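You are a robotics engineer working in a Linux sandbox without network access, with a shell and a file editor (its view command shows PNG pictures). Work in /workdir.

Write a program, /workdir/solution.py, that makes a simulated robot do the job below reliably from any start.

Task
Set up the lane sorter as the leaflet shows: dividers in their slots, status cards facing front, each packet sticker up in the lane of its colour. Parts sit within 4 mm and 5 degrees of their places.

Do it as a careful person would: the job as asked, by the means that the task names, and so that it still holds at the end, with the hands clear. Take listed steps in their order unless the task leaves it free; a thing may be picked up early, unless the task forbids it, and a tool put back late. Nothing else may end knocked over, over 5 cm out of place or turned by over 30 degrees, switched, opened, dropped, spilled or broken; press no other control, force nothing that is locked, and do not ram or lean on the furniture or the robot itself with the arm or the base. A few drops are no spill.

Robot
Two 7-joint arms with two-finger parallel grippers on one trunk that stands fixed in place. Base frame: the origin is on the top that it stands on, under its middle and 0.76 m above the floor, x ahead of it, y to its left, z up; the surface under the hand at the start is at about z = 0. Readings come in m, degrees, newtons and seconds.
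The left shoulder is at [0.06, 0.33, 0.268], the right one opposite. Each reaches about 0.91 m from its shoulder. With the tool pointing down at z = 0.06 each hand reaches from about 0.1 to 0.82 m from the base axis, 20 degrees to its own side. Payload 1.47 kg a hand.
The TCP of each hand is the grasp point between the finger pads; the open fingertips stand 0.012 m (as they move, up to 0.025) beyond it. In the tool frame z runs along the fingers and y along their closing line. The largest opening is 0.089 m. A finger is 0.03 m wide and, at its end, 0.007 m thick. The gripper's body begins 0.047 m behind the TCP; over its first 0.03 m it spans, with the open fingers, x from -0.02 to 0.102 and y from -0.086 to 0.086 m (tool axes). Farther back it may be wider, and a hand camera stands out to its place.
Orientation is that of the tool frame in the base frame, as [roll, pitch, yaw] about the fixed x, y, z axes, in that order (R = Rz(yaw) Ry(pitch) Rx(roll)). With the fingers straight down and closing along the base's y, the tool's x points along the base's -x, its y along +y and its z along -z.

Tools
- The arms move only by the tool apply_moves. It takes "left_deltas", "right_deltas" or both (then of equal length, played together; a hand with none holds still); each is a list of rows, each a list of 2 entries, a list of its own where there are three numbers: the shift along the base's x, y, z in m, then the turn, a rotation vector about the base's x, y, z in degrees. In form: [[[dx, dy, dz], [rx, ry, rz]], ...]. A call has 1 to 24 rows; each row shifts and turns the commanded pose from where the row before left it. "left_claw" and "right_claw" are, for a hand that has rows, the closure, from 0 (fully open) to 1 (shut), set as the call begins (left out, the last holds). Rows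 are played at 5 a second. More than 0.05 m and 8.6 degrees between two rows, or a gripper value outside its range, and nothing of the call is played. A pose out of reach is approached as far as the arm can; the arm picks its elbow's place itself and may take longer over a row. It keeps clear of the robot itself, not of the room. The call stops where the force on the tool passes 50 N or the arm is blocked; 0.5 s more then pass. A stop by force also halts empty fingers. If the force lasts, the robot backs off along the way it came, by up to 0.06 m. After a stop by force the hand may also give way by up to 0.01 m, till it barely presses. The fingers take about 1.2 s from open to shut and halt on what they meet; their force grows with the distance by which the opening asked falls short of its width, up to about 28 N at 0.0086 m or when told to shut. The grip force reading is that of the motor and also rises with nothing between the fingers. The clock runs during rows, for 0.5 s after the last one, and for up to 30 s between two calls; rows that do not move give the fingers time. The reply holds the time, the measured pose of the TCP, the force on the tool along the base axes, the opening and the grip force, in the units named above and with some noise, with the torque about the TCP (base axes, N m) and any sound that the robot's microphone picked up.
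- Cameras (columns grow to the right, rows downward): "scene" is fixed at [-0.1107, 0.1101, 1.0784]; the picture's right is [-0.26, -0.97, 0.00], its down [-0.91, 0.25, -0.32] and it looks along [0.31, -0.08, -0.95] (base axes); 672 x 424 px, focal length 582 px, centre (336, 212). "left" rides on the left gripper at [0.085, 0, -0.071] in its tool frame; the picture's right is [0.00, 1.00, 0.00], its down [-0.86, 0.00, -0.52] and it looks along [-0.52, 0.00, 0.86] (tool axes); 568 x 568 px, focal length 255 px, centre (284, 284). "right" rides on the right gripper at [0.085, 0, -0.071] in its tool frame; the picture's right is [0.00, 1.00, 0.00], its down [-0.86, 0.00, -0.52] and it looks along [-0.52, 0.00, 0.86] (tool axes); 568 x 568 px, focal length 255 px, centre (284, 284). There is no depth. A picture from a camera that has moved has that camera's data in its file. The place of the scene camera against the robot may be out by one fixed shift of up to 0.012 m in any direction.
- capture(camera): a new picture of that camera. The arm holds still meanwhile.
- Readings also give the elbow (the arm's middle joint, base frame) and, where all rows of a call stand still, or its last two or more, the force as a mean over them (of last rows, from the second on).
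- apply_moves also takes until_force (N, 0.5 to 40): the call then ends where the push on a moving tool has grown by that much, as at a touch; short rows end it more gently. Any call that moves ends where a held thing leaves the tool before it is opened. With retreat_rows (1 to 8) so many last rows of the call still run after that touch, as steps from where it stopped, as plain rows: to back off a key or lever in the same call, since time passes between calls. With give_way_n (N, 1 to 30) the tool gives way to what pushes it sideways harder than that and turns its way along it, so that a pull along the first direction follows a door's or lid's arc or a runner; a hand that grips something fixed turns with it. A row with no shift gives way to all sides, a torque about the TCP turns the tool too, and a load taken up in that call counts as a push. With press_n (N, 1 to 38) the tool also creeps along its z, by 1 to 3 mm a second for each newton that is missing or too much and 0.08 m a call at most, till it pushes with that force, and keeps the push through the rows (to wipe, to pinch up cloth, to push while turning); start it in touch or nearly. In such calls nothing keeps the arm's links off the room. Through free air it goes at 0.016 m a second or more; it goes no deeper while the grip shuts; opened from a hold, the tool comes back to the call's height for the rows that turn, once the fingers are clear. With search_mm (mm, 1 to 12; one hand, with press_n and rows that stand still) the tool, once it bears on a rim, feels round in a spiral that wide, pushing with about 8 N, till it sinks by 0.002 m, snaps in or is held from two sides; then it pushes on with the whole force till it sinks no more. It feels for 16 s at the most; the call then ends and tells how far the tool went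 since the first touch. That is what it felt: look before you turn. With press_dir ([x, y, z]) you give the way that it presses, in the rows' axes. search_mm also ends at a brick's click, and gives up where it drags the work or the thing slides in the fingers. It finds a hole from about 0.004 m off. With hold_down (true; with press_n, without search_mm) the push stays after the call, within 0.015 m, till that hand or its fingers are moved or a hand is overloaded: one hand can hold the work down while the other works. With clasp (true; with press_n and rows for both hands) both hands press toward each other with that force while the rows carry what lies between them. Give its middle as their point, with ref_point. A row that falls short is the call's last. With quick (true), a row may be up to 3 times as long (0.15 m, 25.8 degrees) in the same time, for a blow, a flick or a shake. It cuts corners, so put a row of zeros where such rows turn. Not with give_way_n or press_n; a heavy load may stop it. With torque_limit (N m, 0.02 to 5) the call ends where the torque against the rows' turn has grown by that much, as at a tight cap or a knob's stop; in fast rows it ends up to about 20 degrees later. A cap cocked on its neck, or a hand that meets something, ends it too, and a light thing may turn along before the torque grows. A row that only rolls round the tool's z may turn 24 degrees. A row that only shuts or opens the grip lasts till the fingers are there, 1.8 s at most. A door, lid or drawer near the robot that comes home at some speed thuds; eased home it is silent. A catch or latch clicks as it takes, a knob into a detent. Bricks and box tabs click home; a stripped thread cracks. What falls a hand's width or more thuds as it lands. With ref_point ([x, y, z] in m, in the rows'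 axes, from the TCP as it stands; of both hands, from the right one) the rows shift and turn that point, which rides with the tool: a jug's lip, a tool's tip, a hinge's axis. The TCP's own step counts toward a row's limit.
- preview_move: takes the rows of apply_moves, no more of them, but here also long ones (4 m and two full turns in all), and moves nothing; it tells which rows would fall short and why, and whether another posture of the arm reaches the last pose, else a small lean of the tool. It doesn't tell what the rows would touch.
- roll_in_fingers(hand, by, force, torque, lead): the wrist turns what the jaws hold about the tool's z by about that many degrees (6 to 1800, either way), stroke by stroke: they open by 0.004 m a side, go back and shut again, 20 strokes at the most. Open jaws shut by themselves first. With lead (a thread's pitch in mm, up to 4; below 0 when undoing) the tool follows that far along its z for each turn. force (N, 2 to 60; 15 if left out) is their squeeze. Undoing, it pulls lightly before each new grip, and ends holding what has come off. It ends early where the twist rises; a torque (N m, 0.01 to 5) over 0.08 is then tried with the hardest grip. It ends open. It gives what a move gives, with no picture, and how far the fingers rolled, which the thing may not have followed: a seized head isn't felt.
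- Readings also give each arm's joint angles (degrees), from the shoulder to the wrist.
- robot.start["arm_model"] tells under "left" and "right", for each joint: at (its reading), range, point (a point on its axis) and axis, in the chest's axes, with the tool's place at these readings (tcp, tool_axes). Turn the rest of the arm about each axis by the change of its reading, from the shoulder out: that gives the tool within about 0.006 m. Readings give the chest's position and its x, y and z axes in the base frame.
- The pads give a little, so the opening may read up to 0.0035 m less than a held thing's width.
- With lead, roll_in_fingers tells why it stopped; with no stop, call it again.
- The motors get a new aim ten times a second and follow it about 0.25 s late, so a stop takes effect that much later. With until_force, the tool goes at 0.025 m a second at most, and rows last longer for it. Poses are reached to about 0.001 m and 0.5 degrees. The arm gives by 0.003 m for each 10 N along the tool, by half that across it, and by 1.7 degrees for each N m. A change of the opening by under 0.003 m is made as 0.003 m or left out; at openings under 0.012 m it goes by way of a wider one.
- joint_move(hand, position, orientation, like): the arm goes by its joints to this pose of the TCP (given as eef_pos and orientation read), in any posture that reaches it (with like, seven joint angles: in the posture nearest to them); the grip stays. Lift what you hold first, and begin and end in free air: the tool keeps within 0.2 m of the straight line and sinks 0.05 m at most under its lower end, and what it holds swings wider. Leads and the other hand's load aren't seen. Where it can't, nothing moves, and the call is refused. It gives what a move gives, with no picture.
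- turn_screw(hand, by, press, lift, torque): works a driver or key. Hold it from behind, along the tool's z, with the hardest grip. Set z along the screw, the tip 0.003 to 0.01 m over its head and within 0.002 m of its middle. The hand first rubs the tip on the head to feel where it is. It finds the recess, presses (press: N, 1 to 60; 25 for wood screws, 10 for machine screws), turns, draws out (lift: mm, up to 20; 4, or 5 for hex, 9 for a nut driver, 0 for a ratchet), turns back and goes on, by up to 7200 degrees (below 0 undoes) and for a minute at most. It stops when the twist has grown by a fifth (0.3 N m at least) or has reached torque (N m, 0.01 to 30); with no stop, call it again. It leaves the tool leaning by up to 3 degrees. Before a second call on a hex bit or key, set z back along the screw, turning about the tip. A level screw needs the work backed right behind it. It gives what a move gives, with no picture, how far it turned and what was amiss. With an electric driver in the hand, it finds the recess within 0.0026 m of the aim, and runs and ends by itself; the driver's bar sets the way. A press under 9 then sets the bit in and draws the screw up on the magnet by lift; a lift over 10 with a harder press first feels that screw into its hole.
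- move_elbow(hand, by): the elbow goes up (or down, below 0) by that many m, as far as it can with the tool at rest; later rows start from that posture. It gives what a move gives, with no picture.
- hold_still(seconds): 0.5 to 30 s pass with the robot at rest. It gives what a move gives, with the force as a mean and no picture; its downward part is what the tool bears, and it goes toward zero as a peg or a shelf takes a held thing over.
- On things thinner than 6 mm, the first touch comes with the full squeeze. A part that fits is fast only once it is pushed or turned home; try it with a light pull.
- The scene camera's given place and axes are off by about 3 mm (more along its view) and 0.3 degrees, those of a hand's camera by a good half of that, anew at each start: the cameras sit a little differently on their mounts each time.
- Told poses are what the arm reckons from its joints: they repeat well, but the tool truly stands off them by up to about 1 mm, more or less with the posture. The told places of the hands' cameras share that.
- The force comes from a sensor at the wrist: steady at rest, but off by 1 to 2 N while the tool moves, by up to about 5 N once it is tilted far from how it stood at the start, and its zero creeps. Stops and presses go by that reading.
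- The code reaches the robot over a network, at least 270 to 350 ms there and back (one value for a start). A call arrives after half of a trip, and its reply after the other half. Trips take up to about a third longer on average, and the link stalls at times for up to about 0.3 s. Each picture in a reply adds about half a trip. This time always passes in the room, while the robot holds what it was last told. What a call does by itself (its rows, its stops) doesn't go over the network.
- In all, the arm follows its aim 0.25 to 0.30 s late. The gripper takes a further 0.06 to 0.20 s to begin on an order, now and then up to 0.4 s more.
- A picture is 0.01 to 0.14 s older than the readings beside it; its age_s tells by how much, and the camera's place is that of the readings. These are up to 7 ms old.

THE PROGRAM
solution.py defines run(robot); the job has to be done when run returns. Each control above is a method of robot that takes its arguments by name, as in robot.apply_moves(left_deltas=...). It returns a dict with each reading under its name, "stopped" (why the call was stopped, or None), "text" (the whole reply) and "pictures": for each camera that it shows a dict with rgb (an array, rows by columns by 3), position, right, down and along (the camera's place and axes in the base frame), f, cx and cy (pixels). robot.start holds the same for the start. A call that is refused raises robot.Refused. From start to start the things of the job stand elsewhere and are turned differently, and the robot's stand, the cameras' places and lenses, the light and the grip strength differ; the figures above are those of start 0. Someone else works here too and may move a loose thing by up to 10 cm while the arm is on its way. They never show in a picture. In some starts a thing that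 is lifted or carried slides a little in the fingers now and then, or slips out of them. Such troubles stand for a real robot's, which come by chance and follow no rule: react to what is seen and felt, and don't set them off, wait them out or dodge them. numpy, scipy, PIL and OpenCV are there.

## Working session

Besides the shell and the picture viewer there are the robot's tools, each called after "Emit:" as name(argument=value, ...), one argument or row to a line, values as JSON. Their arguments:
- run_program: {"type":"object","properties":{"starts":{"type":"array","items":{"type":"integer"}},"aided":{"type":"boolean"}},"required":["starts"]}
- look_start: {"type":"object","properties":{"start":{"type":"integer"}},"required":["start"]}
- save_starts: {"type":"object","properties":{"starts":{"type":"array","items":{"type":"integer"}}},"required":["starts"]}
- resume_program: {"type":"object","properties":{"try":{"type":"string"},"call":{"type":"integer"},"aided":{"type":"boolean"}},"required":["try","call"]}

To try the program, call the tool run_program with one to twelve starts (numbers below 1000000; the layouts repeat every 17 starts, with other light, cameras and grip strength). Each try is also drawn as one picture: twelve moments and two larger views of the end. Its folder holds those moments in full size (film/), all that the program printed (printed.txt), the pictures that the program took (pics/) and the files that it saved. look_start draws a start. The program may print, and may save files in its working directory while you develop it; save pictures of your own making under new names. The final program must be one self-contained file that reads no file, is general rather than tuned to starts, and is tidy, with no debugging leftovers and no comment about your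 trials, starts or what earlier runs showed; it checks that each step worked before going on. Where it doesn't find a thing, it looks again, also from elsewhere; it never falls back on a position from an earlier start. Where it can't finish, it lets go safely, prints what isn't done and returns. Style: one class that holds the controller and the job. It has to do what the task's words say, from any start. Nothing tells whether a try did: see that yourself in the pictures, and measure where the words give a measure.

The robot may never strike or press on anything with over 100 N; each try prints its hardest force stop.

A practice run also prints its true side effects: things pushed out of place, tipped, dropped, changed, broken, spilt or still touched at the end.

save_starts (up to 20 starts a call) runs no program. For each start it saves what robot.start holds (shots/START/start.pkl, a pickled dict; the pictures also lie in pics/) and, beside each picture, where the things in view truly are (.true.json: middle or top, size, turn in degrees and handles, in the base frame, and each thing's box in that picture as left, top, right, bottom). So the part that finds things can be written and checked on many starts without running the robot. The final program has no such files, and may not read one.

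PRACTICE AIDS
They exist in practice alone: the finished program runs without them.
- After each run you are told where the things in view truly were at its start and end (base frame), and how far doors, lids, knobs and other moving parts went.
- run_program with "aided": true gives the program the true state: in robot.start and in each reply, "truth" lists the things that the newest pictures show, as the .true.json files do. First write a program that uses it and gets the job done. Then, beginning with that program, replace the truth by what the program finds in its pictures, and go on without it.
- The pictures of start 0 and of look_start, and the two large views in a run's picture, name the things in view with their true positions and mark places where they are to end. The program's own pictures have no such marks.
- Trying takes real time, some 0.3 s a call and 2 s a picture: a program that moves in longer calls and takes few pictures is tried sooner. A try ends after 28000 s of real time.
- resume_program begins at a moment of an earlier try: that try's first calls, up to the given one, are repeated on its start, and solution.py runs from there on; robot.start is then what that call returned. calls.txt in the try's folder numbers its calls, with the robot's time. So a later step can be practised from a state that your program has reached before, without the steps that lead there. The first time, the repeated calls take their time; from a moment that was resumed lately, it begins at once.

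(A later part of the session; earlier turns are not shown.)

```bash
cd /workdir; sed -n 330,800p dev/core.py
```

```text
            self.travel(hand, self.pose(max(x, OPEN_X), y + aside, CARRY_Z, yaw))
            view = self.look(hand)
            self.track(self.rack, view)
            self.take_stock(view)
            if part.local is not None:
                return True
        # One that slipped from the fingers may have dropped into its seat.
        part.parent, part.local = self.base, part.seat
        if not self.check(hand, part):
            part.local = None
        return part.local is not None

    def take_stock(self, view):
        """Tell the waiting plates their slots; if a divider is missing, the first gets none."""
        waiting = [part for part in self.parts if part.kind != 'packet' and not part.done]
        for part in waiting:
            part.parent, part.local = self.rack, None
        slots = DIVIDER_SLOTS[::-1]
        for part in reversed(waiting):
            if part.kind == 'card':
                scores = [self.likeness(part, view, self.rack.local @ self.pose_mm(*slot))
                          for slot in CARD_SLOTS]
                choices = [CARD_SLOTS[index] for index in np.argsort(scores)[::-1]]
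            else:
                choices = slots
            while choices and part.local is None:
                slot = part.local = self.pose_mm(*choices.pop(0))
                seen = self.track(part, view)
                aside = (part.local - slot)[:3, 3] @ part.grips[0][:3, Y]
                if not seen or abs(aside) > 0.006:
                    part.local = None

    def look_at(self, hand, part):
        """A view of a part from above, of a plate from a little aside; it finds the sorter too."""
        for _ in range(3):
            viewpoint = self.level(self.where(part) @ part.grip, CARRY_Z)
            if part.kind != 'packet':
                centre = self.base.local[:2, 3] if part.parent is self.base else (1, 0)
                aside = viewpoint[:2, Y] * 0.06
                viewpoint[:2, 3] += aside * np.copysign(1, aside @ (centre - viewpoint[:2, 3]))
            self.travel(hand, viewpoint, FULL_OPENING if part.kind == 'packet' else None)
            view = self.look(hand)
            if part.parent is not self.base or self.track(self.base, view):
                return view
            self.locate(hand, self.base, self.base.local[:2, 3])
        raise RuntimeError('the sorter cannot be made out')

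    # ---- Gripping --------------------------------------------------------------------------

    def choose_grip(self, hand, part):
        """Choose the hand's pose in the part's frame to suit both taking it and seating it."""
        cards_stand = any(card.done for card in self.cards.values())
        choices = []
        for grip in part.grips:
            ends = self.level(self.where(part) @ grip), self.base.local @ part.seat @ grip
            camera_over_cards = cards_stand and grip[X, X] < -0.5
            if not camera_over_cards and (hand.side, id(grip)) not in self.failed_grips:
                oddness = 1500 * abs(grip[X, 3]) + 4 * abs(self.angles(grip)[1])
                choices.append((oddness + sum(self.strain(hand, end) for end in ends), grip, ends))
        for _, grip, ends in sorted(choices, key=lambda choice: choice[0]):
            if all(self.plan(hand, end)[1] for end in ends):
                part.grip = grip
                return
        part.hand = self.other(hand)
        raise RuntimeError(f'it is out of the reach of the {hand.side} hand')

    def finger_margins(self, part, view):
        """How wide of a part to keep the fingers, on its left and on its right."""
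        if part.kind != 'packet':
            return 0.01, 0.01
        pose = self.where(part) @ part.grip
        neighbours = [self.base, *self.dividers]
        for other in self.packets.values():
            if other is not part and (
                    other.done or (other.local is not None and self.track(other, view))
                    or self.search(other, view, pose[:2, 3], 0.2, TRAY_FLOOR * MM)):
                neighbours.append(other)
        x, y, _ = self.carry(np.linalg.inv(pose), self.edge_points(neighbours)).T
        rooms = [(side * y[(np.abs(x) < 0.02) & (side * y > 0)]).min(initial=1) - part.width / 2
                 for side in (1, -1)]
        return np.clip((np.array(rooms) - FINGER_THICKNESS) / 2, 0.0015, 0.012)

    def draw_aside(self, hand, part, side):
        """With a finger resting on a lower neighbour, draw the packet away by its upper edge."""
        self.move(hand, self.level(hand.local, rise=0.0015))
        self.grasp(hand, part, part.width)
        self.move(hand, hand.local @ self.pose(y=side * 0.01), step=0.005, until_force=5)
        self.set_opening(hand, part.width + 0.008)

    def centre_in_lane(self, hand, part):
        """Drag a packet to the middle of the lane that it lies in, to make room for the fingers."""
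        lane = min(LANES, key=lambda y: abs(y * MM - part.local[Y, 3]))
        middle = self.base.local @ self.pose_mm(0, lane, FLOOR, 180 * (part.local[X, X] < 0))
        top = self.where(part) @ self.pose(z=part.height + self.fingertip(0))
        self.drag(hand, part, top, middle @ np.linalg.inv(self.where(part)))

    def drag(self, hand, part, touch, pull):
        """Press the shut fingertips lightly on a part and draw it along."""
        self.reach_down(hand, touch @ self.pose(z=-0.004), 0)
        self.move(hand, pull @ hand.local, step=0.003, press_n=4)
        self.move(hand, self.level(hand.local, CARRY_Z))
        part.parent, part.local = None, pull @ self.where(part)

    def set_opening(self, hand, opening):
        self.move(hand, hand.local, opening=opening)

    def grasp(self, hand, part, span):
        """Close the fingers on a part that is so wide between them; on a packet, gently."""
        before, hand.span = hand.opening, span
        self.set_opening(hand, span - 0.006 if part.kind == 'packet' else max(span - 0.012, 0))
        if not self.holds(hand):
            self.set_opening(hand, before)
            raise RuntimeError('the grip missed')

    @staticmethod
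    def holds(hand):
        return max(hand.span - 0.0045, 0.001) < hand.opening < hand.span + 0.004

    def take_on(self, hand, part):
        """Note that the hand holds the part at its grip, centred and squared by the fingers."""
        self.attach(part, hand)
        hand.load = part
        along, _, up = self.carry(part.local, part.grip[:3, 3])
        along -= CARD_BIAS if part.kind == 'card' else 0
        part.local = self.pose(along, 0, up) @ np.linalg.inv(part.grip)

    def let_go(self, hand, support):
        part, hand.load = hand.load, None
        self.attach(part, support)
        self.set_opening(hand, hand.span + (0.005 if part.kind == 'packet' else 0.018))

    def put_back(self, hand):
        """Set down what the hand still holds where it was taken from."""
        part = hand.load
        if part is None:
            return
        support = part.origin.parent
        pose = part.origin.local if support is None else support.local @ part.origin.local
        goal = pose @ np.linalg.inv(part.local)
        with suppress(RuntimeError):
            self.come_over(hand, part, goal, 0.06)
        with suppress(RuntimeError):
            if hand.load:
                self.feel_down(hand, self.level(hand.local, goal[Z, 3] - 0.006), 3)
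        if hand.load:
            self.let_go(hand, support)

    # ---- A part that has fallen ------------------------------------------------------------

    def find_fallen(self, hand, part):
        """Look from three sides round where a part was lost, then round what was found."""
        centre, part.local = part.last_place, None
        for attempt in range(0 if centre is None else 4):
            views = []
            for yaw in (210, 120, 30):
                self.travel(hand, self.pose(np.clip(centre[X], OPEN_X, 0.42), centre[Y], 0.25,
                                            hand.sign * (yaw - 20 * attempt)), FULL_OPENING)
                views.append(self.look(hand))
                self.track(self.base, views[-1], reach=5)
            middle, score = self.search_fallen(part, views, centre)
            # A faint match counts only when it shows in the same place twice.
            if np.linalg.norm(middle[:2, 3] - centre) < (0.06 if score > 0.42 else 0.008):
                part.parent, part.local = None, middle @ np.linalg.inv(part.middle)
                self.orient(part, views, turn_over=True)
                return
            centre = middle[:2, 3] if score > 0.33 else centre + (0, 0.15 * hand.sign)
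        raise RuntimeError('it is not to be found')

    def take_up(self, hand, part):
        """Lift a fallen part; return the hand that in the end holds it from its top."""
        way = self.best_way(hand, self.ways_up(part))
        if way is None:
            self.drag_clear(hand, part)
            raise RuntimeError('it needed more room')
        hand = way.hand
        self.reach_down(hand, way.goal, way.opening)
        self.move(hand, hand.local @ self.pose(z=way.advance))
        self.grasp(hand, part, way.span)
        part.grip = way.grip
        self.take_on(hand, part)
        self.move(hand, self.pose(z=0.03) @ hand.local @ self.pose(z=0.03), step=0.01)
        if part.kind != 'divider' and (part.kind == 'card' or part.local[Z, Z] < 0.5):
            self.show(hand, part)
        while part.local[Z, Z] < 0.5:
            hand = self.hand_over(hand, part)
        if part.kind == 'divider':
            # Either end may go to the front.
            turns = [part.local, part.local @ self.pose(yaw=180)]
            part.local = min(turns, key=lambda local: self.strain(
                hand, self.base.local @ part.seat @ np.linalg.inv(local)))
        part.grip = np.linalg.inv(part.local)
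        if part.kind == 'packet' and part.grip[X, X] < 0:
            raise RuntimeError('it is held the wrong way round')
        return hand

    def side_grip(self, part, turn, along):
        """A grip over any long side of a part: its pose, its span, and the depth it can spare."""
        _, span, depth = part.size @ np.abs(turn[:3, :3])
        bite = np.clip(depth - 0.02, 0.008, 0.022)
        grip = part.middle @ turn @ self.pose(along, 0, depth / 2 - bite + self.fingertip(span))
        return grip, span, bite - min(depth, 0.01)

    def ways_up(self, part):
        """Grips on a fallen part that have room round them, each with a cost."""
        obstacles = self.obstacles(part)
        ways = []
        for share, yaw, roll in product(np.linspace(-0.32, 0.32, 7), (0, 180), (0, 90, 180, 270)):
            along = share * part.size[X]
            grip, span, spare = self.side_grip(part, self.pose(yaw=yaw, roll=roll), along)
            lean = np.degrees(np.arccos(np.clip((part.local @ grip)[Z, Z], -1, 1)))
            # A grip that is not from the top must leave an end free for the other hand.
            if lean > 55 or (roll and along + HANDS_APART > part.size[X] / 2 - 0.012):
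                continue
            cost = 2 * lean + (100 + along / MM if roll else abs(along) / MM)
            if part.kind == 'packet' and (yaw == 0) != (roll % 180 == 0):
                cost += 300
            for margin in (0.007, 0.005, 0.003):
                opening = span + 2 * margin
                # The fingertips come forward as they close.
                advance = self.fingertip(span) - self.fingertip(opening)
                goal = part.local @ grip @ self.pose(z=-advance)
                room = min(self.headroom(goal, opening, obstacles), 0.003)
                if room > -spare - 0.003:
                    ways.append(Record(cost=cost - 8000 * room - 10000 * margin, goal=goal,
                                       opening=opening, advance=advance, grip=grip, span=span))
        return ways

    def drag_clear(self, hand, part):
        """Drag a fallen part toward more room."""
        obstacles, rim = self.obstacles(part), self.carry(part.local, part.points[::3])
        walls = obstacles[obstacles[:, Z] > rim[:, Z].min() + 0.004, :2]

        def crowding(shift):
            gaps = [cdist(walls, rim[:, :2] + share * shift).min(1) for share in (0.5, 1)]
            return np.sum((np.array(gaps) + 0.004) ** -2)

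        shifts = [self.pose(yaw=yaw)[:2, X] * length
                  for yaw, length in product(range(0, 360, 20), (0.015, 0.04))]
        pull = self.pose(*min(shifts, key=crowding))
        ways = []
        middle = part.local @ part.middle
        rise = 1 / np.abs(2 * middle[Z, :3] / part.size).max()
        for share, yaw in product(np.linspace(-0.32, 0.32, 5), range(0, 360, 30)):
            spot = self.carry(middle, part.size * (share, 0, 0))
            goal = self.pose(*spot, yaw) @ self.pose(z=rise + self.fingertip(0))
            room = min(self.headroom(end, 0, obstacles) for end in (goal, pull @ goal))
            if room > -0.001:
                ways.append(Record(cost=150 * abs(share) - 3000 * min(room, 0.01), goal=goal))
        way = self.best_way(hand, ways)
        if way is None:
            raise RuntimeError('there is no room to get at it')
        self.drag(way.hand, part, way.goal, pull)

    def best_way(self, hand, ways):
        """The cheapest of these ways to a part that this hand, or else the other, can go."""
        for each in (hand, self.other(hand)) if ways else ():
            self.use(each)
            for way in sorted(ways, key=lambda way: way.cost + self.strain(each, way.goal))[:12]:
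                if all(self.plan(each, way.goal @ self.pose(z=back))[1] for back in (0, 0.15)):
                    way.hand = each
                    return way
        return None

    def obstacles(self, part):
        """Points on the other things' edges, and on the ground round a part."""
        steps = np.arange(-0.2, 0.2, 0.004)
        ground = np.array(list(product(*(part.local[:2, 3, None] + steps), [0.0])))
        for thing in (self.rack, self.base):
            *half, top = thing.corners[:8].max(0)
            spots = self.carry(np.linalg.inv(thing.local), ground)[:, :2]
            ground[(np.abs(spots) < half).all(1), Z] = top
        others = [thing for thing in self.known_things() if thing is not part]
        return np.r_[ground, self.edge_points(others)]

    def headroom(self, pose, opening, obstacles):
        """How far a hand at this pose could go on along its fingers without meeting anything."""
        x, y, z = self.carry(np.linalg.inv(pose), obstacles).T
        outward = (np.abs(y) - opening / 2) / MM
        fingers = np.interp(outward, (-2, -1, 8, 17, 26, 42, 43), (60, 0, 0, 36, 36, 61, 999)) * MM
        underside = np.where(np.abs(x) < 0.017, fingers - self.fingertip(opening), 1)
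        body = (-0.102 < x) & (x < 0.021) & (np.abs(y) < 0.06)
        return (np.where(body, np.minimum(underside, 0.047), underside) - z).min()

    def hold_out(self, hand, direction):
        """Hold out a part at a slant, with a direction in the hand's frame toward the other."""
        self.use(hand)
        slant = self.pose(*HANDOVER_PLACE, roll=-45 * hand.sign)
        self.travel(hand, slant @ self.pose(yaw=0 if hand.sign * direction[Y] < -0.5 else 180))

    def show(self, hand, part):
        """Let the other hand's camera see the sticker or print, in case it lay hidden."""
        self.hold_out(hand, part.local[:3, :3] @ part.face)
        other = self.other(hand)
        slant = self.pose(*HANDOVER_PLACE, roll=45 * hand.sign)
        self.travel(other, slant @ self.pose(0, 0.11 * other.sign, 0.11))
        view = self.look(other)
        held = part.local
        self.track(part, view, (X, Y, Z), reach=5)
        seen = part.local
        self.orient(part, [view], turn_over=True)
        part.local = held @ np.linalg.inv(seen) @ part.local

    def hand_over(self, giver, part):
        """Pass a part to the other hand, which takes it a quarter turn nearer to its top."""
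        taker = self.other(giver)
        self.hold_out(giver, part.local[:3, Z])
        # The hands meet back to back and at a right angle.
        middle = part.local @ part.middle
        turn = self.pose(yaw=180, roll=90 * np.sign(giver.local[Z, Y]))
        turn[:3, :3] = middle[:3, :3].T @ turn[:3, :3]
        part.grip, span, _ = self.side_grip(part, turn, min(middle[X, 3] - HANDS_APART, 0))
        goal = self.where(part) @ part.grip
        self.travel(taker, goal @ self.pose(z=0.12), span + 0.025)
        if self.feel_down(taker, goal, 3):
            self.move(taker, goal @ self.pose(z=0.12))
            raise RuntimeError('the other hand met something')
        self.grasp(taker, part, span)
        self.let_go(giver, None)
        self.take_on(taker, part)
        self.move(giver, giver.local @ self.pose(z=0.1))
        self.use(taker)
        return taker

    # ---- Poses -----------------------------------------------------------------------------

    @staticmethod
    def pose(x=0.0, y=0.0, z=0.0, yaw=0.0, pitch=0.0, roll=0.0):
        matrix = np.eye(4)
        matrix[:3, :3] = Rotation.from_euler('ZYX', (yaw, pitch, roll), degrees=True).as_matrix()
        matrix[:3, 3] = x, y, z
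        return matrix

    def pose_mm(self, x=0.0, y=0.0, z=0.0, *angles):
        return self.pose(x * MM, y * MM, z * MM, *angles)

    @staticmethod
    def angles(pose):
        """Yaw, pitch and roll of a pose."""
        return Rotation.from_matrix(pose[:3, :3]).as_euler('ZYX', degrees=True)

    @staticmethod
    def carry(pose, points):
        return points @ pose[:3, :3].T + pose[:3, 3]

    @staticmethod
    def difference(first, second):
        """Distance (m) and turn (degrees) between two poses."""
        turn = Rotation.from_matrix(first[:3, :3].T @ second[:3, :3]).magnitude()
        return np.linalg.norm(first[:3, 3] - second[:3, 3]), np.degrees(turn)

    def where(self, thing):
        """Pose in the robot's frame; a thing rides with its parent: rack, sorter or hand."""
        return thing.local if thing.parent is None else self.where(thing.parent) @ thing.local

    def known_things(self):
        things = (self.base, self.rack, self.leaflet, *self.parts)
        return [thing for thing in things if thing.local is not None]

    def edge_points(self, things):
        return np.concatenate([self.carry(self.where(thing), thing.points) for thing in things])

    def attach(self, thing, parent):
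        pose = self.where(thing)
        thing.parent = parent
        thing.local = pose if parent is None else np.linalg.inv(self.where(parent)) @ pose

    # ---- Models ----------------------------------------------------------------------------

    @staticmethod
    def block(xs, ys, zs):
        return np.array(list(product(sorted(xs), sorted(ys), sorted(zs))), float)

    @staticmethod
    def fence(xs, ys, z, margin):
        """Pairs of points, just inside and just outside a rectangle's sides."""
        steps = (np.arange(8) + 1) / 9
        pairs = []
        for step, side in product(steps, (0, 1)):
            inward = margin * np.array((1, -1)) * (1 - 2 * side)
            pairs.append([(xs[side] + d, np.interp(step, (0, 1), ys), z) for d in inward])
            pairs.append([(np.interp(step, (0, 1), xs), ys[side] + d, z) for d in inward])
        return np.array(pairs)

    @staticmethod
    def model(name, blocks, probes, agreement=0.5, corner_radius=0, thin=False, **details):
        """A thing made of blocks (corners, look or six looks), with probes to find it by.

        A probe is a colour map's name, a weight, and pairs of points of which the first
        is higher in that map than the second. Agreement is the share of its edges that
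        must show in a picture for it to count as seen. Of a thin thing, only the outline is used.
        """
        planes, looks, points, directions = [], [], [], []
        for corners, look in blocks:
            faces = corners[np.array(BLOCK_FACES)] * MM
            normals = np.cross(faces[:, 2] - faces[:, 0], faces[:, 3] - faces[:, 1])
            normals /= np.linalg.norm(normals, axis=1, keepdims=True)
            planes.append(np.c_[normals, -(normals * faces.mean(1)).sum(1)])
            looks.append([LOOK_NAMES.index(each) for each in np.broadcast_to(look, 6)])
            for start, end in corners[np.array(BLOCK_EDGES)]:
                length = np.linalg.norm(end - start)
                straight = length - 2 * corner_radius
                count = int(straight / 4)
                for step in range(count):
                    direction = (end - start) / length
                    distance = corner_radius + straight * (step + 0.5) / count
                    points.append((start + direction * distance) * MM)
                    directions.append(direction)
        return Record(
            name=name, parent=None, local=None, planes=np.array(planes), looks=np.array(looks),
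            corners=np.concatenate([corners for corners, _ in blocks]) * MM,
            points=np.array(points), directions=np.array(directions), agreement=agreement,
            thin=thin,
            probes=[(key, weight, np.array(pairs, float) * MM) for key, weight, pairs in probes],
            **details)

    def model_base(self):
        blocks = [(self.block((-88, 90), (-198, 198), (0, FLOOR)), 'grey'),
                  (self.block((-88, -80), (-198, 198), (FLOOR, 28)), 'grey'),
                  (self.block((80, 90), (-198, 198), (FLOOR, 75.5)), 'grey')]
        for side in (-1, 1):
            wall = self.block((-80, 80), (190 * side, 198 * side), (FLOOR, 70))
            wall[[1, 3], Z] = 40
            blocks.append((wall, 'grey'))
        for y in DIVIDER_SEATS:
            blocks.append((self.block((-80, -71), (y - 5.6, y + 5.6), (FLOOR, 40)), 'black'))
            blocks.append((self.block((71, 80), (y - 5.6, y + 5.6), (FLOOR, 56)), 'black'))
        for y in LANES:
            blocks.append((self.block((86.5, 90), (y - 43.5, y + 43.5), (75.5, 105)), 'black'))
            blocks.append((self.block((80, 86.5), (y - 36, y + 36), (75.5, 80)), 'black'))
            for side in (-1, 1):
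                post = self.block((80, 86.5), (y + 36 * side, y + 43.5 * side), (75.5, 104))
                blocks.append((post, 'black'))
        walls = self.fence((-88, 86), (-198, 198), 0, 12)
        walls[..., Z] = np.interp(walls[..., X], (-76, -60, 74), (28, 44, 74))
        holders = [((55, y + d, 50), (86, y + d, 92)) for y in LANES for d in (-25, 25)]
        ribs = [((x, y + d, z), (x, y, z))
                for y in DIVIDER_SEATS for d in (-25, 25) for x, z in ((-75, 36), (75, 48))]
        probes = [('light', 0.65, walls), ('light', 0.2, holders), ('light', 0.15, ribs)]
        return self.model('sorter base', blocks, probes)

    def model_rack(self):
        blocks = [(self.block((-100, 100), (-115, 115), (8.8, 9)), 'kraft')]
        for (x, y, z), side in product(CARD_SLOTS, (-1, 1)):
            clip = self.block((x + 1.5 * side, x + 5.5 * side), (y - 31, y + 31), (z, z + 18))
            blocks.append((clip, 'kraft'))
        cards = [((x, y + d, z + 45), (x, d - y, z + 45))
                 for x, y, z in CARD_SLOTS for d in (-20, 20)]
        probes = [('kraft', 0.7, self.fence((-100, 100), (-115, 115), 9, 10)),
                  ('vivid', 0.3, cards)]
        return self.model('rack', blocks, probes, agreement=0.3)

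    def model_leaflet(self):
        """The sheet leans back from its lower edge, which is at the origin."""
        lean = self.pose(z=8, pitch=-LEAFLET_LEAN)
        sheet = self.carry(lean, self.block((0, 297), (-210, 210), (-1, 0)))
        border = self.carry(lean, self.fence((0, 297), (-210, 210), 0, 14))
        stickers = self.carry(lean, np.array([(*spot, 0) for spot in LEAFLET_STICKERS])) * MM
        return self.model('leaflet', [(sheet, 'paper')], [('light', 1, border)], agreement=0.15,
                          stickers=stickers)

    def model_divider(self, number):
        plate = self.block((-79, 79), (-1.5, 1.5), (0, 65))
        looks = ('rim', 'rim', 'clear', 'clear', 'rim', 'rim')
        return self.model(f'divider {number}', [(plate, looks)], [], corner_radius=6,
                          kind='divider', hand=self.left, size=np.array([158, 3, 65]) * MM,
                          grips=[self.pose_mm(0, 0, 66, yaw) for yaw in (0, 180)],
                          tilt=ROLL)

    def model_card(self, colour):
        """The print is on the face toward -x."""
        plate = self.block((-1, 1), (-39, 39), (0, 60))
```

```bash
cd /workdir; sed -n 800,1130p dev/core.py
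```

```text
        plate = self.block((-1, 1), (-39, 39), (0, 60))
        border = self.fence((-39, 39), (15, 60), 0, 8)[..., (Z, X, Y)]
        lettering = [[(-1, y, z) for y in range(-30, 31)] for z in range(31, 47, 2)]
        return self.model(f'{colour} card', [(plate, colour)], [(colour, 1, border)], thin=True,
                          kind='card', hand=self.left, size=np.array([78, 2, 60]) * MM,
                          colour=colour, face=(-1, 0, 0), mark=np.array(lettering) * MM,
                          grips=[self.pose_mm(0, 0, 63, yaw, pitch)
                                 for yaw in (90, 270) for pitch in (0, 15, -15)],
                          tilt=PITCH)

    def model_packet(self, colour):
        """The sticker is at the end toward -x, the white label at the other."""
        length, width, height = PACKETS[colour]
        sticker = -0.243 * length + np.array((-23, 23)), (-21, 21)
        label = 0.228 * length + np.array((-28, 28)), (-18, 18)
        # The card is rounded and dented, so its outline lies a little inside the full size.
        x, y = length / 2 - 0.8, width / 2 - 0.8
        box = self.block((-x, x), (-y, y), (0, height))
        blocks = [(box, 'kraft'), (self.block(*sticker, (height, height + 0.1)), colour),
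                  (self.block(*label, (height, height + 0.1)), 'paper')]
        probes = [(colour, 0.6, self.fence(*sticker, height, 6)),
                  ('light', 0.4, self.fence(*label, height, 5))]
        patch = [[(-0.243 * length + x, y, height + 0.1) for x in np.linspace(-18, 18, 61)]
                 for y in range(-14, 15, 4)]
        depth = max(12, height - 22)
        grip_z = (height - depth) * MM + self.fingertip(width * MM)
        return self.model(f'{colour} packet', blocks, probes, agreement=0.42,
                          kind='packet', hand=self.right, size=np.array(PACKETS[colour]) * MM,
                          colour=colour, face=(0, 0, 1), mark=np.array(patch) * MM,
                          grips=[self.pose(ahead, 0, grip_z) for ahead in (0, 0.02, 0.04)],
                          tilt=Z)

    @staticmethod
    def fingertip(opening):
        """How far the fingertips stand beyond the TCP at this opening."""
        return np.sqrt(0.055 ** 2 - (opening / 2 - 0.009) ** 2) - 0.0299

    # ---- Pictures --------------------------------------------------------------------------

    def look(self, hand):
        """A new view of the hand's camera, with a mask of what the gripper leaves free."""
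        self.take_readings(self.robot.hold_still(seconds=0.5))
        picture = self.robot.capture(camera=hand.side)['pictures'][hand.side]
        told = np.eye(4)
        axes = np.array([picture['right'], picture['down'], picture['along']], float).T
        told[:3, :3] = Rotation.from_matrix(axes).as_matrix()
        told[:3, 3] = picture['position']
        image = cv2.GaussianBlur(picture['rgb'].astype(np.float32), (0, 0), 0.7)
        view = Record(hand=hand, told=told, image=image, focal=picture['f'], maps=None,
                      centre=np.array([picture['cx'], picture['cy']]) - 0.5)
        half, tip = hand.opening / 2, -self.fingertip(hand.opening)
        knuckle = tip + 0.061
        pieces = [self.block((-0.021, 0.02), (-0.04, 0.04), (0.047, 0.07))]
        for side in (-1, 1):
            finger = self.block((-0.016, 0.016), (0, 1), (tip, tip + 0.036))
            finger[:, Y] = side * (half + np.tile((0, 0, 0.008, 0.017), 2))
            link = self.block((-0.016, 0.016), (0, 1), (tip + 0.036, knuckle + 0.012))
            link[:, Y] = side * np.tile((half, 0.008, half + 0.026, half + 0.034), 2)
            pieces += [finger, link]
        blocked = np.zeros(image.shape[:2], np.uint8)
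        for piece in pieces:
            pixels = self.project(view, self.carry(hand.local, piece))
            cv2.fillConvexPoly(blocked, cv2.convexHull(pixels.round().astype(np.int32)), 1)
        blocked[int(view.centre[1] + 0.70 * view.focal):] = 1
        blocked[0] = blocked[:, 0] = blocked[:, -1] = 1
        view.free = cv2.dilate(blocked, np.ones((13, 13), np.uint8)) == 0
        return view

    def camera(self, view):
        """The camera's pose: the told one, corrected by how it sits on its mount."""
        return view.told @ self.pose_mm(*view.hand.mount)

    def project(self, view, points):
        camera = self.camera(view)
        seen = (points - camera[:3, 3]) @ camera[:3, :3]
        return seen[..., :2] / np.maximum(seen[..., 2:], 1e-4) * view.focal + view.centre

    @staticmethod
    def lookup(array, pixels, *layer):
        """Nearest values; pixels outside the picture take those of its border."""
        rows = np.clip(pixels[..., 1] + 0.5, 0, array.shape[0] - 1).astype(int)
        columns = np.clip(pixels[..., 0] + 0.5, 0, array.shape[1] - 1).astype(int)
        return array[(rows, columns, *layer)]

    @staticmethod
    def chroma(rgb):
        return (rgb - rgb.mean(-1, keepdims=True)) / (rgb.sum(-1, keepdims=True) + 20)

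    def colour_maps(self, view):
        """How much each pixel looks like each colour, like kraft, and light (0 to about 1)."""
        if view.maps is None:
            image = cv2.GaussianBlur(view.image, (0, 0), 1.0)
            chroma = self.chroma(image)
            view.maps = {}
            for name in (*COLOURS, 'kraft'):
                wanted = self.chroma(np.array(LOOKS[name], np.float32))
                size = np.linalg.norm(wanted)
                along = chroma @ wanted / size
                across = np.sqrt(np.maximum((chroma ** 2).sum(-1) - along ** 2, 0))
                view.maps[name] = np.clip((along - 1.5 * across) / size, 0, 1)
            view.maps['vivid'] = np.max([view.maps[name] for name in COLOURS], axis=0)
            view.maps['light'] = 0.5 * np.log(image.min(-1) + 15)
            for values in view.maps.values():
                values[~view.free] = np.nan
        return view.maps

    def strange_lines(self, view, part):
        """For eight directions, how clearly a rim like the part's shows that no known thing has."""
        if part.kind == 'divider':
            shade = view.image[..., 2] / float(np.percentile(view.image, 90))
        else:
            looks = [part.colour] + ['kraft'] * (part.kind == 'packet')
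            patches = np.nan_to_num(np.max([self.colour_maps(view)[look] for look in looks], 0))
            shade = 2 * np.hypot(*np.gradient(np.minimum(patches, 0.6)))
        xx, xy, yy = (cv2.Sobel(shade, -1, 2 - order, order, scale=0.25) for order in range(3))
        known = np.zeros((8, *shade.shape), np.uint8)
        for thing in self.known_things():
            outline = self.outline(view, thing)
            columns, rows = self.edge_pixels(outline, self.where(thing)).round().astype(int).T
            known[self.direction(outline.normals) - 4, rows, columns] = 1
        lines = []
        for way in range(8):
            cos, sin = float(np.cos(way * np.pi / 8)), float(np.sin(way * np.pi / 8))
            reach = np.array([round(4 * cos), round(4 * sin)])
            stroke = cv2.line(np.zeros((9, 9), np.float32), 4 - reach, 4 + reach, 1)
            across = xx * sin ** 2 - 2 * xy * sin * cos + yy * cos ** 2
            ridge = cv2.filter2D(-across - np.abs(xx + yy - across), -1, stroke / stroke.sum())
            line = np.maximum(ridge, 0) / (np.abs(ridge) + 0.006)
            explained = cv2.dilate(known[[way - 1, way, way - 7]].max(0), np.ones((5, 5)))
            lines.append(np.where(view.free, np.minimum(line, 1 - 0.75 * explained), 0.15))
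        return np.array(lines, np.float32)

    @staticmethod
    def direction(steps):
        """In which of eight directions these steps in a picture run."""
        return np.round(np.arctan2(steps[..., 1], steps[..., 0]) * 8 / np.pi).astype(int) % 8

    def cast(self, view, pixels):
        """Depth, look and normal of the known surface that shows at each of these pixels."""
        camera = self.camera(view)
        rays = np.c_[(pixels - view.centre) / view.focal, np.ones(len(pixels))] @ camera[:3, :3].T
        depth = np.full(len(pixels), np.inf)
        look = np.full(len(pixels), LOOK_NAMES.index('table'))
        normal = np.zeros((len(pixels), 3))
        for thing in self.known_things():
            inverse = np.linalg.inv(self.where(thing))
            height = thing.planes @ (inverse @ camera[:, 3])
            slope = (thing.planes[..., :3] @ (inverse[:3, :3] @ rays.T)) + 1e-12
            reach = -height[..., None] / slope
            entries = np.where(slope < 0, reach, -np.inf)
            entry, leave = entries.max(1), np.where(slope > 0, reach, np.inf).min(1)
            entry[(entry > leave) | (entry < 0)] = np.inf
            hit = np.flatnonzero(entry.min(0) < depth)
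            block = entry[:, hit].argmin(0)
            face = entries[block, :, hit].argmax(1)
            depth[hit] = entry[block, hit]
            look[hit] = thing.looks[block, face]
            normal[hit] = thing.planes[block, face, :3] @ inverse[:3, :3]
        return depth, look, normal

    def unhidden(self, view, points):
        """Indices of the points that neither the gripper nor a known thing hides."""
        pixels = self.project(view, points)
        free = np.flatnonzero(self.lookup(view.free, pixels))
        camera = self.camera(view)
        depth = (points[free] - camera[:3, 3]) @ camera[:3, 2]
        return free[self.cast(view, pixels[free])[0] > depth - 0.0005]

    def outline(self, view, thing):
        """The thing's edge points in sight, each with the change of colour to expect across it."""
        pose = self.where(thing)
        seen = self.unhidden(view, self.carry(pose, thing.points))
        points = thing.points[seen]
        pixels = self.project(view, self.carry(pose, points))
        along = self.project(view, self.carry(pose, points + MM * thing.directions[seen])) - pixels
        length = np.linalg.norm(along, axis=1)
        normals = along[:, ::-1] * (-1, 1) / (length[:, None] + 1e-9)
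        ahead, behind = (self.cast(view, pixels + side * normals) for side in (0.8, -0.8))
        level = (ahead[2] * behind[2]).sum(1) > 0.99
        level &= np.isclose(ahead[0], behind[0], atol=0.004)
        first, second = PALETTE[ahead[1]], PALETTE[behind[1]]
        plain = (ahead[1] == behind[1]) & (level | (first.max(1) < 75) | thing.thin)
        hue = self.chroma(first) - self.chroma(second)
        tinted = np.linalg.norm(hue, axis=1) > 0.1
        hue[level] = (first - second)[level]
        hue /= np.linalg.norm(hue, axis=1, keepdims=True) + 1e-9
        shade = np.log(first.sum(1) / second.sum(1))
        weights = np.where(tinted[:, None], hue, np.where(shade < 0, -1, 1)[:, None] / 3)
        signed = tinted | (np.abs(shade) > 0.9)
        # What borders on black may lie in its shadow.
        sure = signed & (tinted | (np.minimum(first.max(1), second.max(1)) > 40))
        keep = (length > 0.25) & ~plain
        return Record(view=view, points=points[keep], normals=normals[keep],
                      weights=weights[keep], signed=signed[keep], sure=sure[keep],
                      axis=np.abs(thing.directions[seen][keep]).argmax(1))

    def edge_pixels(self, outline, pose):
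        return self.project(outline.view, self.carry(pose, outline.points))

    def edge_strength(self, outline, pose, radius):
        """Contrast of the expected kind at half-pixel steps across each edge point."""
        offsets = np.arange(-radius - 1, radius + 1.1, 0.5)
        line = (self.edge_pixels(outline, pose)[:, None]
                + offsets[:, None] * outline.normals[:, None])
        along = (outline.normals[:, ::-1] * (1, -1))[:, None]
        colours = sum(cv2.remap(outline.view.image, (line + step * along).astype(np.float32), None,
                                cv2.INTER_LINEAR) for step in (-1.5, 0, 1.5)) / 3
        profile = (colours * outline.weights[:, None]).sum(-1)
        level = colours.mean((1, 2))[:, None] + 25
        change = (profile[:, 4:] - profile[:, :-4]) / level
        return np.where(outline.signed[:, None], np.maximum(change, 0), np.abs(change))

    def nearest_edges(self, outline, pose, radius):
        """Offset (pixels) and strength of the picture's edge that goes with each edge point."""
        strength = self.edge_strength(outline, pose, radius + 0.5)
        before, middle, after = strength[:, :-2], strength[:, 1:-1], strength[:, 2:]
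        offsets = np.arange(-radius, radius + 0.1, 0.5)
        peaks = middle * ((middle >= before) & (middle > after))
        best = (np.arange(len(peaks)), (peaks * np.exp(-(offsets / radius) ** 2)).argmax(1))
        bend = np.minimum(before[best] - 2 * middle[best] + after[best], -1e-6)
        fraction = np.clip((before[best] - after[best]) / (2 * bend), -1, 1)
        return offsets[best[1]] + 0.5 * fraction, peaks[best]

    # ---- Finding and measuring -------------------------------------------------------------

    def shift(self, thing, free, steps):
        """A small move in the thing's frame; a step is a mm, or the turn that moves its end so."""
        size = np.abs(thing.corners).max() / MM
        values = np.zeros(6)
        values[list(free)] = steps
        return self.pose_mm(*values[:3], *np.degrees(values[3:] / size))

    def align(self, thing, view, free, reach):
        """Move the thing, by up to reach mm in three ways, to where its edges agree best."""
        outline, pose = self.outline(view, thing), self.where(thing)
        if len(outline.points) < 12:
            return
        free = free[:3]
        pixels = self.edge_pixels(outline, pose)
        rates = np.array([
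            ((self.edge_pixels(outline, pose @ self.shift(thing, free, unit)) - pixels)
             * outline.normals).sum(1) for unit in np.eye(len(free))])
        trials = np.array(list(product(np.linspace(-reach, reach, 17), repeat=len(free))))
        radius = int(min(reach * np.abs(rates).sum(0).max(), 30)) + 1
        strength = self.edge_strength(outline, pose, radius)
        votes = np.pad(strength / (strength + 0.15), ((0, 0), (1, 1)))
        columns = np.clip(2 * (trials @ rates + radius) + 1.5, 0, votes.shape[1] - 1).astype(int)
        scores = votes[np.arange(len(votes)), columns].mean(1)
        scores *= 1 - 0.03 * ((trials / reach) ** 2).sum(1)
        thing.local = thing.local @ self.shift(thing, free, trials[scores.argmax()])

    def refine(self, thing, views, free, hand=None, radii=(4, 3, 2, 2)):
        """Fit the thing's pose, and a hand's camera mount if given, to the views' edges.

        Returns the share of the clear-cut edge points that found an edge, in the worst view.
        """
        outlines = [self.outline(view, thing) for view in views]
        if min(outline.sure.sum() for outline in outlines) < 12:
            return 0.0
        start = thing.local
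        # The camera's turn about its line of sight cannot be told from the thing's own heading.
        values = np.r_[np.zeros(len(free)), np.delete(hand.mount, YAW) if hand else []]
        stiffness = np.r_[np.full(len(free), 0.15), (0.3, 0.3, 0.3, 3, 3) if hand else []]

        def set_values(trial):
            thing.local = start @ self.shift(thing, free, trial[:len(free)])
            if hand:
                hand.mount = np.insert(trial[len(free):], YAW, 0)

        def across(outline):
            return (self.edge_pixels(outline, self.where(thing)) * outline.normals).sum(1)

        def misfit(trial, goals, weights):
            set_values(trial)
            errors = np.concatenate([across(outline) for outline in outlines]) - goals
            return np.r_[errors * weights, trial * stiffness]

        for radius in radii:
            found = [self.nearest_edges(each, self.where(thing), radius) for each in outlines]
            offsets, strengths = np.concatenate(found, axis=1)
            goals = np.concatenate([across(outline) for outline in outlines]) + offsets
            values = least_squares(misfit, values, loss='cauchy', f_scale=0.25 * radius,
                                   args=(goals, np.minimum(strengths / 0.15, 1)), max_nfev=12).x
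            set_values(values)
        return min(self.agreement(outline, self.where(thing)) for outline in outlines)

    def agreement(self, outline, pose):
        """Share of the clear-cut edge points that lie on an edge, each direction counting alike."""
        offsets, strengths = self.nearest_edges(outline, pose, 2)
        met = (np.abs(offsets) < 1.5) & (strengths > 0.05)
        counted = outline.sure | (outline.signed & met)
        overall = met[counted].mean()
        groups = [met[counted & (outline.axis == axis)] for axis in (X, Y, Z)]
        return min((group.sum() + 12 * overall) / (len(group) + 12) for group in groups)

    def fit(self, thing, view, free=(X, Y, YAW), reach=10):
        if reach > 12:
            self.align(thing, view, free, reach)
        self.align(thing, view, free, min(reach, 10))
        return self.refine(thing, [view], free)

    def fit_mount(self, hand, views):
        """Fit a camera's mount and the sorter's pose together; say whether all views agree."""
        before = self.base.local
        for depth in (0, 6, -6):
            hand.mount = np.array([0, 0, depth, 0, 0, 0], float)
            places = []
            for view in views:
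                self.base.local = before
                self.fit(self.base, view, reach=12)
                places.append(self.base.local[:2, 3])
            self.base.local = self.pose(*np.mean(places, 0), 0, self.angles(self.base.local)[0])
            self.refine(self.base, views, (X, Y, YAW), hand, radii=(9, 7, 5, 4))
            if self.refine(self.base, views, (X, Y, YAW), hand) > 0.75:
                return True
        self.base.local, hand.mount = before, np.zeros(6)
        return False

    def probe(self, thing, view, places, z):
        """How well the picture's colours suit the thing at each (x, y, yaw) at height z."""
        maps = self.colour_maps(view)
        turn = np.radians(places[:, 2:])
        cos, sin = np.cos(turn), np.sin(turn)
        scores = 1
        for key, weight, pairs in thing.probes:
            x, y, height = pairs.reshape(-1, 3).T
            points = np.stack(np.broadcast_arrays(places[:, :1] + cos * x - sin * y,
                                                  places[:, 1:2] + sin * x + cos * y,
                                                  height + z), axis=-1)
            values = self.lookup(maps[key], self.project(view, points))
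            contrast = np.tanh(3 * (values[:, ::2] - values[:, 1::2]))
```

```bash
cd /workdir; sed -n 1130,1430p dev/core.py
```

```text
            contrast = np.tanh(3 * (values[:, ::2] - values[:, 1::2]))
            count = len(pairs) - 0.6 * np.isnan(contrast).sum(1)
            scores = scores * np.maximum(np.nansum(contrast, axis=1) / count, 0.05) ** weight
        return scores

    def likeness(self, thing, view, pose):
        place = np.r_[pose[:2, 3], self.angles(pose)[0]]
        return self.probe(thing, view, place[None], pose[Z, 3])[0]

    def search(self, thing, view, centre, half_range, z=0.0):
        """Look for the thing, in any heading, round a point; say whether it is found."""
        size = np.abs(thing.corners[:, :2]).max()
        step = np.array([0.007 + size / 30, 0.007 + size / 30, 8.0])
        offsets = np.arange(-half_range, half_range + step[0] / 2, step[0])
        places = np.array(list(product(centre[0] + offsets, centre[1] + offsets,
                                       np.arange(0, 360, step[2]))))
        scores = np.concatenate([self.probe(thing, view, chunk, z)
                                 for chunk in np.array_split(places, len(places) // 8000 + 1)])
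        neighbours = np.array(list(product((0, -1, 1), repeat=3)))
        before, results = (thing.parent, thing.local), []
        thing.parent = None
        for _ in range(5):
            place = places[scores.argmax()]
            apart = np.abs(places - place)
            turn = np.minimum(apart[:, 2], 360 - apart[:, 2])
            scores[(apart[:, :2].max(1) < size / 2) & (turn < 40)] = -np.inf
            for scale in (0.5, 0.5, 0.25, 0.25):
                trials = place + neighbours * step * scale
                place = trials[self.probe(thing, view, trials, z).argmax()]
            thing.local = self.pose(place[0], place[1], z, place[2])
            share = self.fit(thing, view, reach=8 + size / MM / 14)
            results.append((share, self.likeness(thing, view, thing.local), thing.local))
        share, score, thing.local = max(results, key=lambda result: sum(result[:2]))
        found = share > thing.agreement and score > 0.4 and share + score > 1
        if not found:
            thing.parent, thing.local = before
        return found

    def search_fallen(self, part, views, centre):
        """Pose of the middle, lying or leaning in any way, at which a part's outline suits best.

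        A guess is x and y of the middle, the height of the lowest corner, yaw, pitch and roll.
        Many random guesses are sifted and improved on ever sharper maps of lines.
        """
        half = part.size / 2 - MM
        # The six edges that make the outline as seen from the corner (1, 1, 1).
        rim = half * np.array([[np.insert((side, -side), axis, step)
                                for step in np.linspace(-0.8, 0.8, 6)]
                               for axis, side in product((X, Y, Z), (-1.0, 1.0))])
        weights = np.repeat(np.sqrt(np.maximum(half - MM, 0)), 2)

        def unpack(guesses):
            turns = Rotation.from_euler('ZYX', guesses[:, 3:], degrees=True).as_matrix()
            return turns, guesses[:, :3] + np.outer(np.abs(turns[:, Z]) @ half, (0, 0, 1))

        def rate(guesses, maps):
            turns, middles = unpack(guesses)
            sides = 0
            for view, lines in zip(views, maps):
                rays = ((self.camera(view)[:3, 3] - middles)[:, None] @ turns)[:, 0]
                mirror = np.sign(rays[:, None] * rays[:, (Z, Z, X, X, X, X), None])
                points = (rim * mirror[:, :, None]).reshape(len(turns), -1, 3)
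                points = middles[:, None] + points @ turns.transpose(0, 2, 1)
                pixels = self.project(view, points).reshape(-1, *rim.shape[:2], 2)
                ways = self.direction(pixels[:, :, -1:] - pixels[:, :, :1])
                # Seen edge on, any single line would pass for a plate.
                facing = np.abs(rays) @ (part.width / part.size) / np.linalg.norm(rays, axis=1)
                trust = np.minimum(0.35 + 2.5 * facing, 1)[:, None] / len(views)
                sides = sides + trust * self.lookup(lines, pixels, ways).mean(-1)
            off_leaflet = self.carry(np.linalg.inv(self.leaflet.local), middles)[:, X] < 0
            return off_leaflet * (np.exp(np.average(np.log(sides + 0.1), 1, weights)) - 0.1)

        random = np.random.default_rng(int(views[0].image.sum()))
        highest = 0.085 if part.kind == 'packet' else 0.035
        guesses = random.uniform((*centre - 0.18, 0, 0, -45, 0),
                                 (*centre + 0.18, highest, 180, 45, 180), (300000, 6))
        sharp = [self.strange_lines(view, part) for view in views]
        for keep, radius in ((1500, 5), (300, 3), (60, 1), (20, 0)):
            disc = cv2.getStructuringElement(cv2.MORPH_ELLIPSE, (2 * radius + 1, 2 * radius + 1))
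            maps = [np.dstack([cv2.GaussianBlur(cv2.dilate(line, disc), (0, 0), 0.7 + radius / 2)
                               for line in lines]) for lines in sharp]
            scores = np.concatenate([rate(chunk, maps) for chunk in np.array_split(guesses, 30)])
            guesses = guesses[np.argsort(-scores)[:keep]]
            for _ in range(6):
                spread = (0.5 + radius) * np.linspace(0, 1.5, 9000 // keep)[:, None, None]
                trials = random.normal(guesses, spread * (MM, MM, MM, 0.7, 1, 2))
                trials[..., Z] = np.clip(trials[..., Z], 0, highest)
                scores = rate(trials.reshape(-1, 6), maps).reshape(-1, keep)
                guesses = trials[scores.argmax(0), np.arange(keep)]
        best = guesses[scores.max(0).argmax()]
        yaw, pitch, roll = best[YAW], best[PITCH], (best[ROLL] + 90) % 180 - 90
        # An edge that is all but level lies on something level.
        pitch, roll = (90 * round(angle / 90) if (angle + 3.5) % 90 < 7 else angle
                       for angle in (pitch, roll))
        return self.pose(*unpack(best[None])[1][0], yaw, pitch, roll), scores.max()

    def track(self, thing, view, free=(X, Y, YAW), reach=10):
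        """Fit the thing near where it was last; if it isn't there, change nothing."""
        before = thing.local
        found = self.fit(thing, view, free, reach) > thing.agreement
        if not found:
            thing.local = before
        return found

    def orient(self, part, views, turn_over=False):
        """Turn a part's model round, or over too, so that its sticker or print suits the views."""
        if part.kind == 'divider':
            return
        square = abs(part.width - part.height) < 0.005
        rolls = range(0, 360, 90 if square else 180) if turn_over else [0]
        middle, results = part.local @ part.middle, []
        for roll, yaw in product(rolls, (0, 180)):
            part.local = middle @ self.pose(yaw=yaw, roll=roll) @ np.linalg.inv(part.middle)
            rows = [row for view in views for row in self.mark_rows(part, view)]
            results.append((np.mean(rows) if len(rows) >= 3 else 1, part.local))
        part.local = max(results, key=lambda result: result[0])[1]

    def mark_rows(self, part, view):
        """How clearly each visible row of the sticker or print shows; over 1, it is there."""
        for row in self.carry(self.where(part), part.mark):
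            pixels = self.project(view, row[self.unhidden(view, row)])
            if len(pixels) > 30 and part.kind == 'packet':
                yield self.lookup(self.colour_maps(view)[part.colour], pixels).mean() / 0.5
            elif len(pixels) > 30:
                brightness = self.lookup(view.image, pixels).max(1)
                # Strokes are narrow and get filled in; broad shadows are left as they are.
                filled = grey_closing(brightness, 15) + 1e-3
                yield np.mean(1 - brightness / filled) / PRINT_CONTRAST

    # ---- Moving ----------------------------------------------------------------------------

    def take_readings(self, readings):
        """Keep the hands' state; raise if one of them has lost what it held."""
        for hand in (self.left, self.right):
            tool = Rotation.from_euler('xyz', readings[f'{hand.side}_orientation'], degrees=True)
            hand.local = np.eye(4)
            hand.local[:3, :3] = tool.as_matrix() @ TOOL_DOWN
            hand.local[:3, 3] = readings[f'{hand.side}_eef_pos']
            hand.opening = readings[f'{hand.side}_finger_gap']
            hand.joints = readings[f'{hand.side}_joint angles']
        for hand in (self.left, self.right):
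            if hand.load is not None and not self.holds(hand):
                self.attach(hand.load, None)
                hand.load = None
                raise RuntimeError('it slipped out of the fingers')

    def level(self, pose, z=None, rise=0.0):
        """The hand's pose with the jaws level, at height z or raised by so much."""
        height = pose[Z, 3] + rise if z is None else z
        return self.pose(*pose[:2, 3], height, *self.angles(pose)[:2])

    @staticmethod
    def wrist_angle(hand, stance):
        """What the last joint reads at a stance while the elbow is up."""
        bearing = np.arctan2(stance[Y] - hand.sign * SHOULDER_Y, stance[X] - SHOULDER_X)
        return hand.sign * (stance[YAW] - np.degrees(bearing)) - 180

    def stance(self, hand, pose, wrist):
        """A pose as (x, y, z, yaw, pitch, roll), its yaw wound to bring the wrist near an angle."""
        stance = np.r_[pose[:3, 3], self.angles(pose)]
        stance[YAW] += hand.sign * 360 * round((wrist - self.wrist_angle(hand, stance)) / 360)
        return stance

    def strain(self, hand, pose):
        """How awkward a pose is: with the wrist wound up, or drawn in close to the shoulder."""
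        wrist = self.wrist_angle(hand, self.stance(hand, pose, WRIST_MIDDLE))
        x, y, _ = self.carry(pose, np.array([0, 0, 0.25]))
        cramped = max(0.195 - np.hypot(x - SHOULDER_X, y - hand.sign * SHOULDER_Y), 0)
        return 0.05 * abs(wrist) + max(abs(wrist - WRIST_MIDDLE) - 110, 0) + 3000 * cramped

    @staticmethod
    def route(start, end):
        """Stances that lead from one to another: up, out into the open, across, in, and down."""
        across = np.linalg.norm(end[:2] - start[:2])
        turn = abs(end[YAW] - start[YAW])
        if across < 0.004 and turn < 2:
            return [start, end]
        stances = [np.r_[each[:2], max(each[Z], CARRY_Z), each[3:]] for each in (start, end)]
        if across > 0.12 or turn > 30:
            stances[1:1] = [np.r_[max(each[X], OPEN_X), each[1:]] for each in stances]
        route = [start]
        for stance in stances:
            if all((np.abs(stance - other) > (0.004, 0.004, 0.004, 2, 2, 2)).any()
                   for other in (route[-1], end)):
                route.append(stance)
        return [*route, end]

    def rows(self, start, end, step, turn=8):
        """Rows of at most so many m and degrees that lead from one stance to another."""
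        change = end - start
        count = int(max(np.linalg.norm(change[:3]) / step, np.linalg.norm(change[3:]) / turn)) + 1
        poses = [self.pose(*stance) for stance in np.linspace(start, end, count + 1)]
        return [[(after[:3, 3] - before[:3, 3]).tolist(),
                 Rotation.from_matrix(after[:3, :3] @ before[:3, :3].T)
                 .as_rotvec(degrees=True).tolist()] for before, after in zip(poses, poses[1:])]

    def plan(self, hand, goal):
        """The route to a pose, winding the wrist the better way, and whether the arm can do it."""
        start = self.stance(hand, hand.local, hand.joints[6])
        ends = [self.stance(hand, goal, wrist) for wrist in (-100, 100)]
        wrists = {round(self.wrist_angle(hand, end)): end for end in ends}
        usable = [wrist for wrist in wrists if abs(wrist - WRIST_MIDDLE) < 205]
        usable.sort(key=lambda wrist: abs(wrist - WRIST_MIDDLE) + abs(wrist - hand.joints[6]) / 10)
        routes = [self.route(start, wrists[wrist]) for wrist in usable]
        for route in routes:
            rows = [row for leg in zip(route, route[1:]) for row in self.rows(*leg, 1, 90)]
            if 'fall short' not in self.robot.preview_move(**{f'{hand.side}_deltas': rows})['text']:
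                return route, True
        return routes[0], False

    def go(self, hand, stance, step=0.04, opening=None, **options):
        """Go straight to a stance; return why the robot stopped, if it did."""
        rows = self.rows(self.stance(hand, hand.local, hand.joints[6]), stance, step)
        if opening is not None:
            options[f'{hand.side}_claw'] = float(np.clip(1 - opening / FULL_OPENING, 0, 1))
        for first in range(0, len(rows), 24):
            options[f'{hand.side}_deltas'] = rows[first:first + 24]
            reply = self.robot.apply_moves(**options)
            self.take_readings(reply)
            if reply['stopped']:
                return reply['stopped']
        return None

    def move(self, hand, goal, **options):
        """Go straight to a pose that is near."""
        return self.go(hand, self.stance(hand, goal, hand.joints[6]), **options)

    def is_at(self, hand, goal):
        distance, turn = self.difference(hand.local, goal)
        return distance < 0.004 and turn < 2

    def come_over(self, hand, part, goal, clearance, opening=None):
        """Come straight down through free air to stand so high over a pose at a part's grip."""
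        above, near = self.level(goal, CARRY_Z), self.level(goal, rise=clearance)
        self.travel(hand, above, opening)
        if self.is_at(hand, above):
            self.move(hand, near, step=0.025)
        if not self.is_at(hand, near):
            self.failed_grips.add((hand.side, id(part.grip)))
            raise RuntimeError('the hand did not get where it should')

    def reach_down(self, hand, goal, opening):
        """Come along the fingers to a pose, or as far as the first touch."""
        above = goal @ self.pose(z=0.15)
        self.travel(hand, above, opening)
        if not self.is_at(hand, above):
            raise RuntimeError('the hand did not get where it should')
        self.feel_down(hand, goal, 3)

    def feel_down(self, hand, goal, force):
        """Go slowly to a pose; say whether the hand touched something on the way."""
        touched = self.move(hand, goal, step=0.005, until_force=force)
        if not touched and not self.is_at(hand, goal):
            raise RuntimeError('the arm cannot reach down')
        return bool(touched)

    def travel(self, hand, goal, opening=None):
        """Take the hand as near as it gets to a pose, over everything that stands on the table."""
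        route, _ = self.plan(hand, goal)
        for start, stance in zip(route, route[1:]):
            last_and_high = stance is route[-1] and start[Z] > CARRY_Z - 0.01
            stopped = self.go(hand, stance, opening=opening if last_and_high else None)
            if stopped and 'force' in stopped:
                raise RuntimeError(f'the {hand.side} arm met something on its way')
            twisted = abs(hand.joints[2]) > 70 and abs(self.wrist_angle(hand, stance)) < 130
            if (twisted and stance[X] >= OPEN_X) or not self.is_at(hand, self.pose(*stance)):
                self.change_posture(hand, stance)
        if opening is not None and abs(hand.opening - opening) > 0.003:
            self.set_opening(hand, opening)

    def change_posture(self, hand, stance):
        """Try to get to a stance by the joints, well above the table, with the elbow up."""
        high = max(stance[Z], 0.3)
        self.move(hand, self.pose(z=high - hand.local[Z, 3]) @ hand.local)
        wrist = self.wrist_angle(hand, stance)
        like = [wrist + 180 - hand.sign * stance[YAW], -25, 0, hand.joints[3], 0, 75,
                np.clip(wrist, -170, 170)]
        tool = Rotation.from_matrix(self.pose(*stance)[:3, :3] @ TOOL_DOWN)
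        with suppress(self.robot.Refused):
            self.take_readings(self.robot.joint_move(
                hand=hand.side, position=[float(stance[X]), float(stance[Y]), float(high)],
                orientation=tool.as_euler('xyz', degrees=True).tolist(),
                like=[float(angle) for angle in like]))
        self.move(hand, self.pose(*stance))

    def park(self, hand):
        goal = self.pose(0.3, hand.sign * 0.5, 0.4, hand.sign * 170)
        if not self.is_at(hand, goal):
            self.travel(hand, goal)

    def other(self, hand):
        return self.right if hand is self.left else self.left

    def use(self, hand):
        """Make room for this hand by parking the other."""
        self.park(self.other(hand))


def run(robot):
    LaneSorterJob(robot).run()
```

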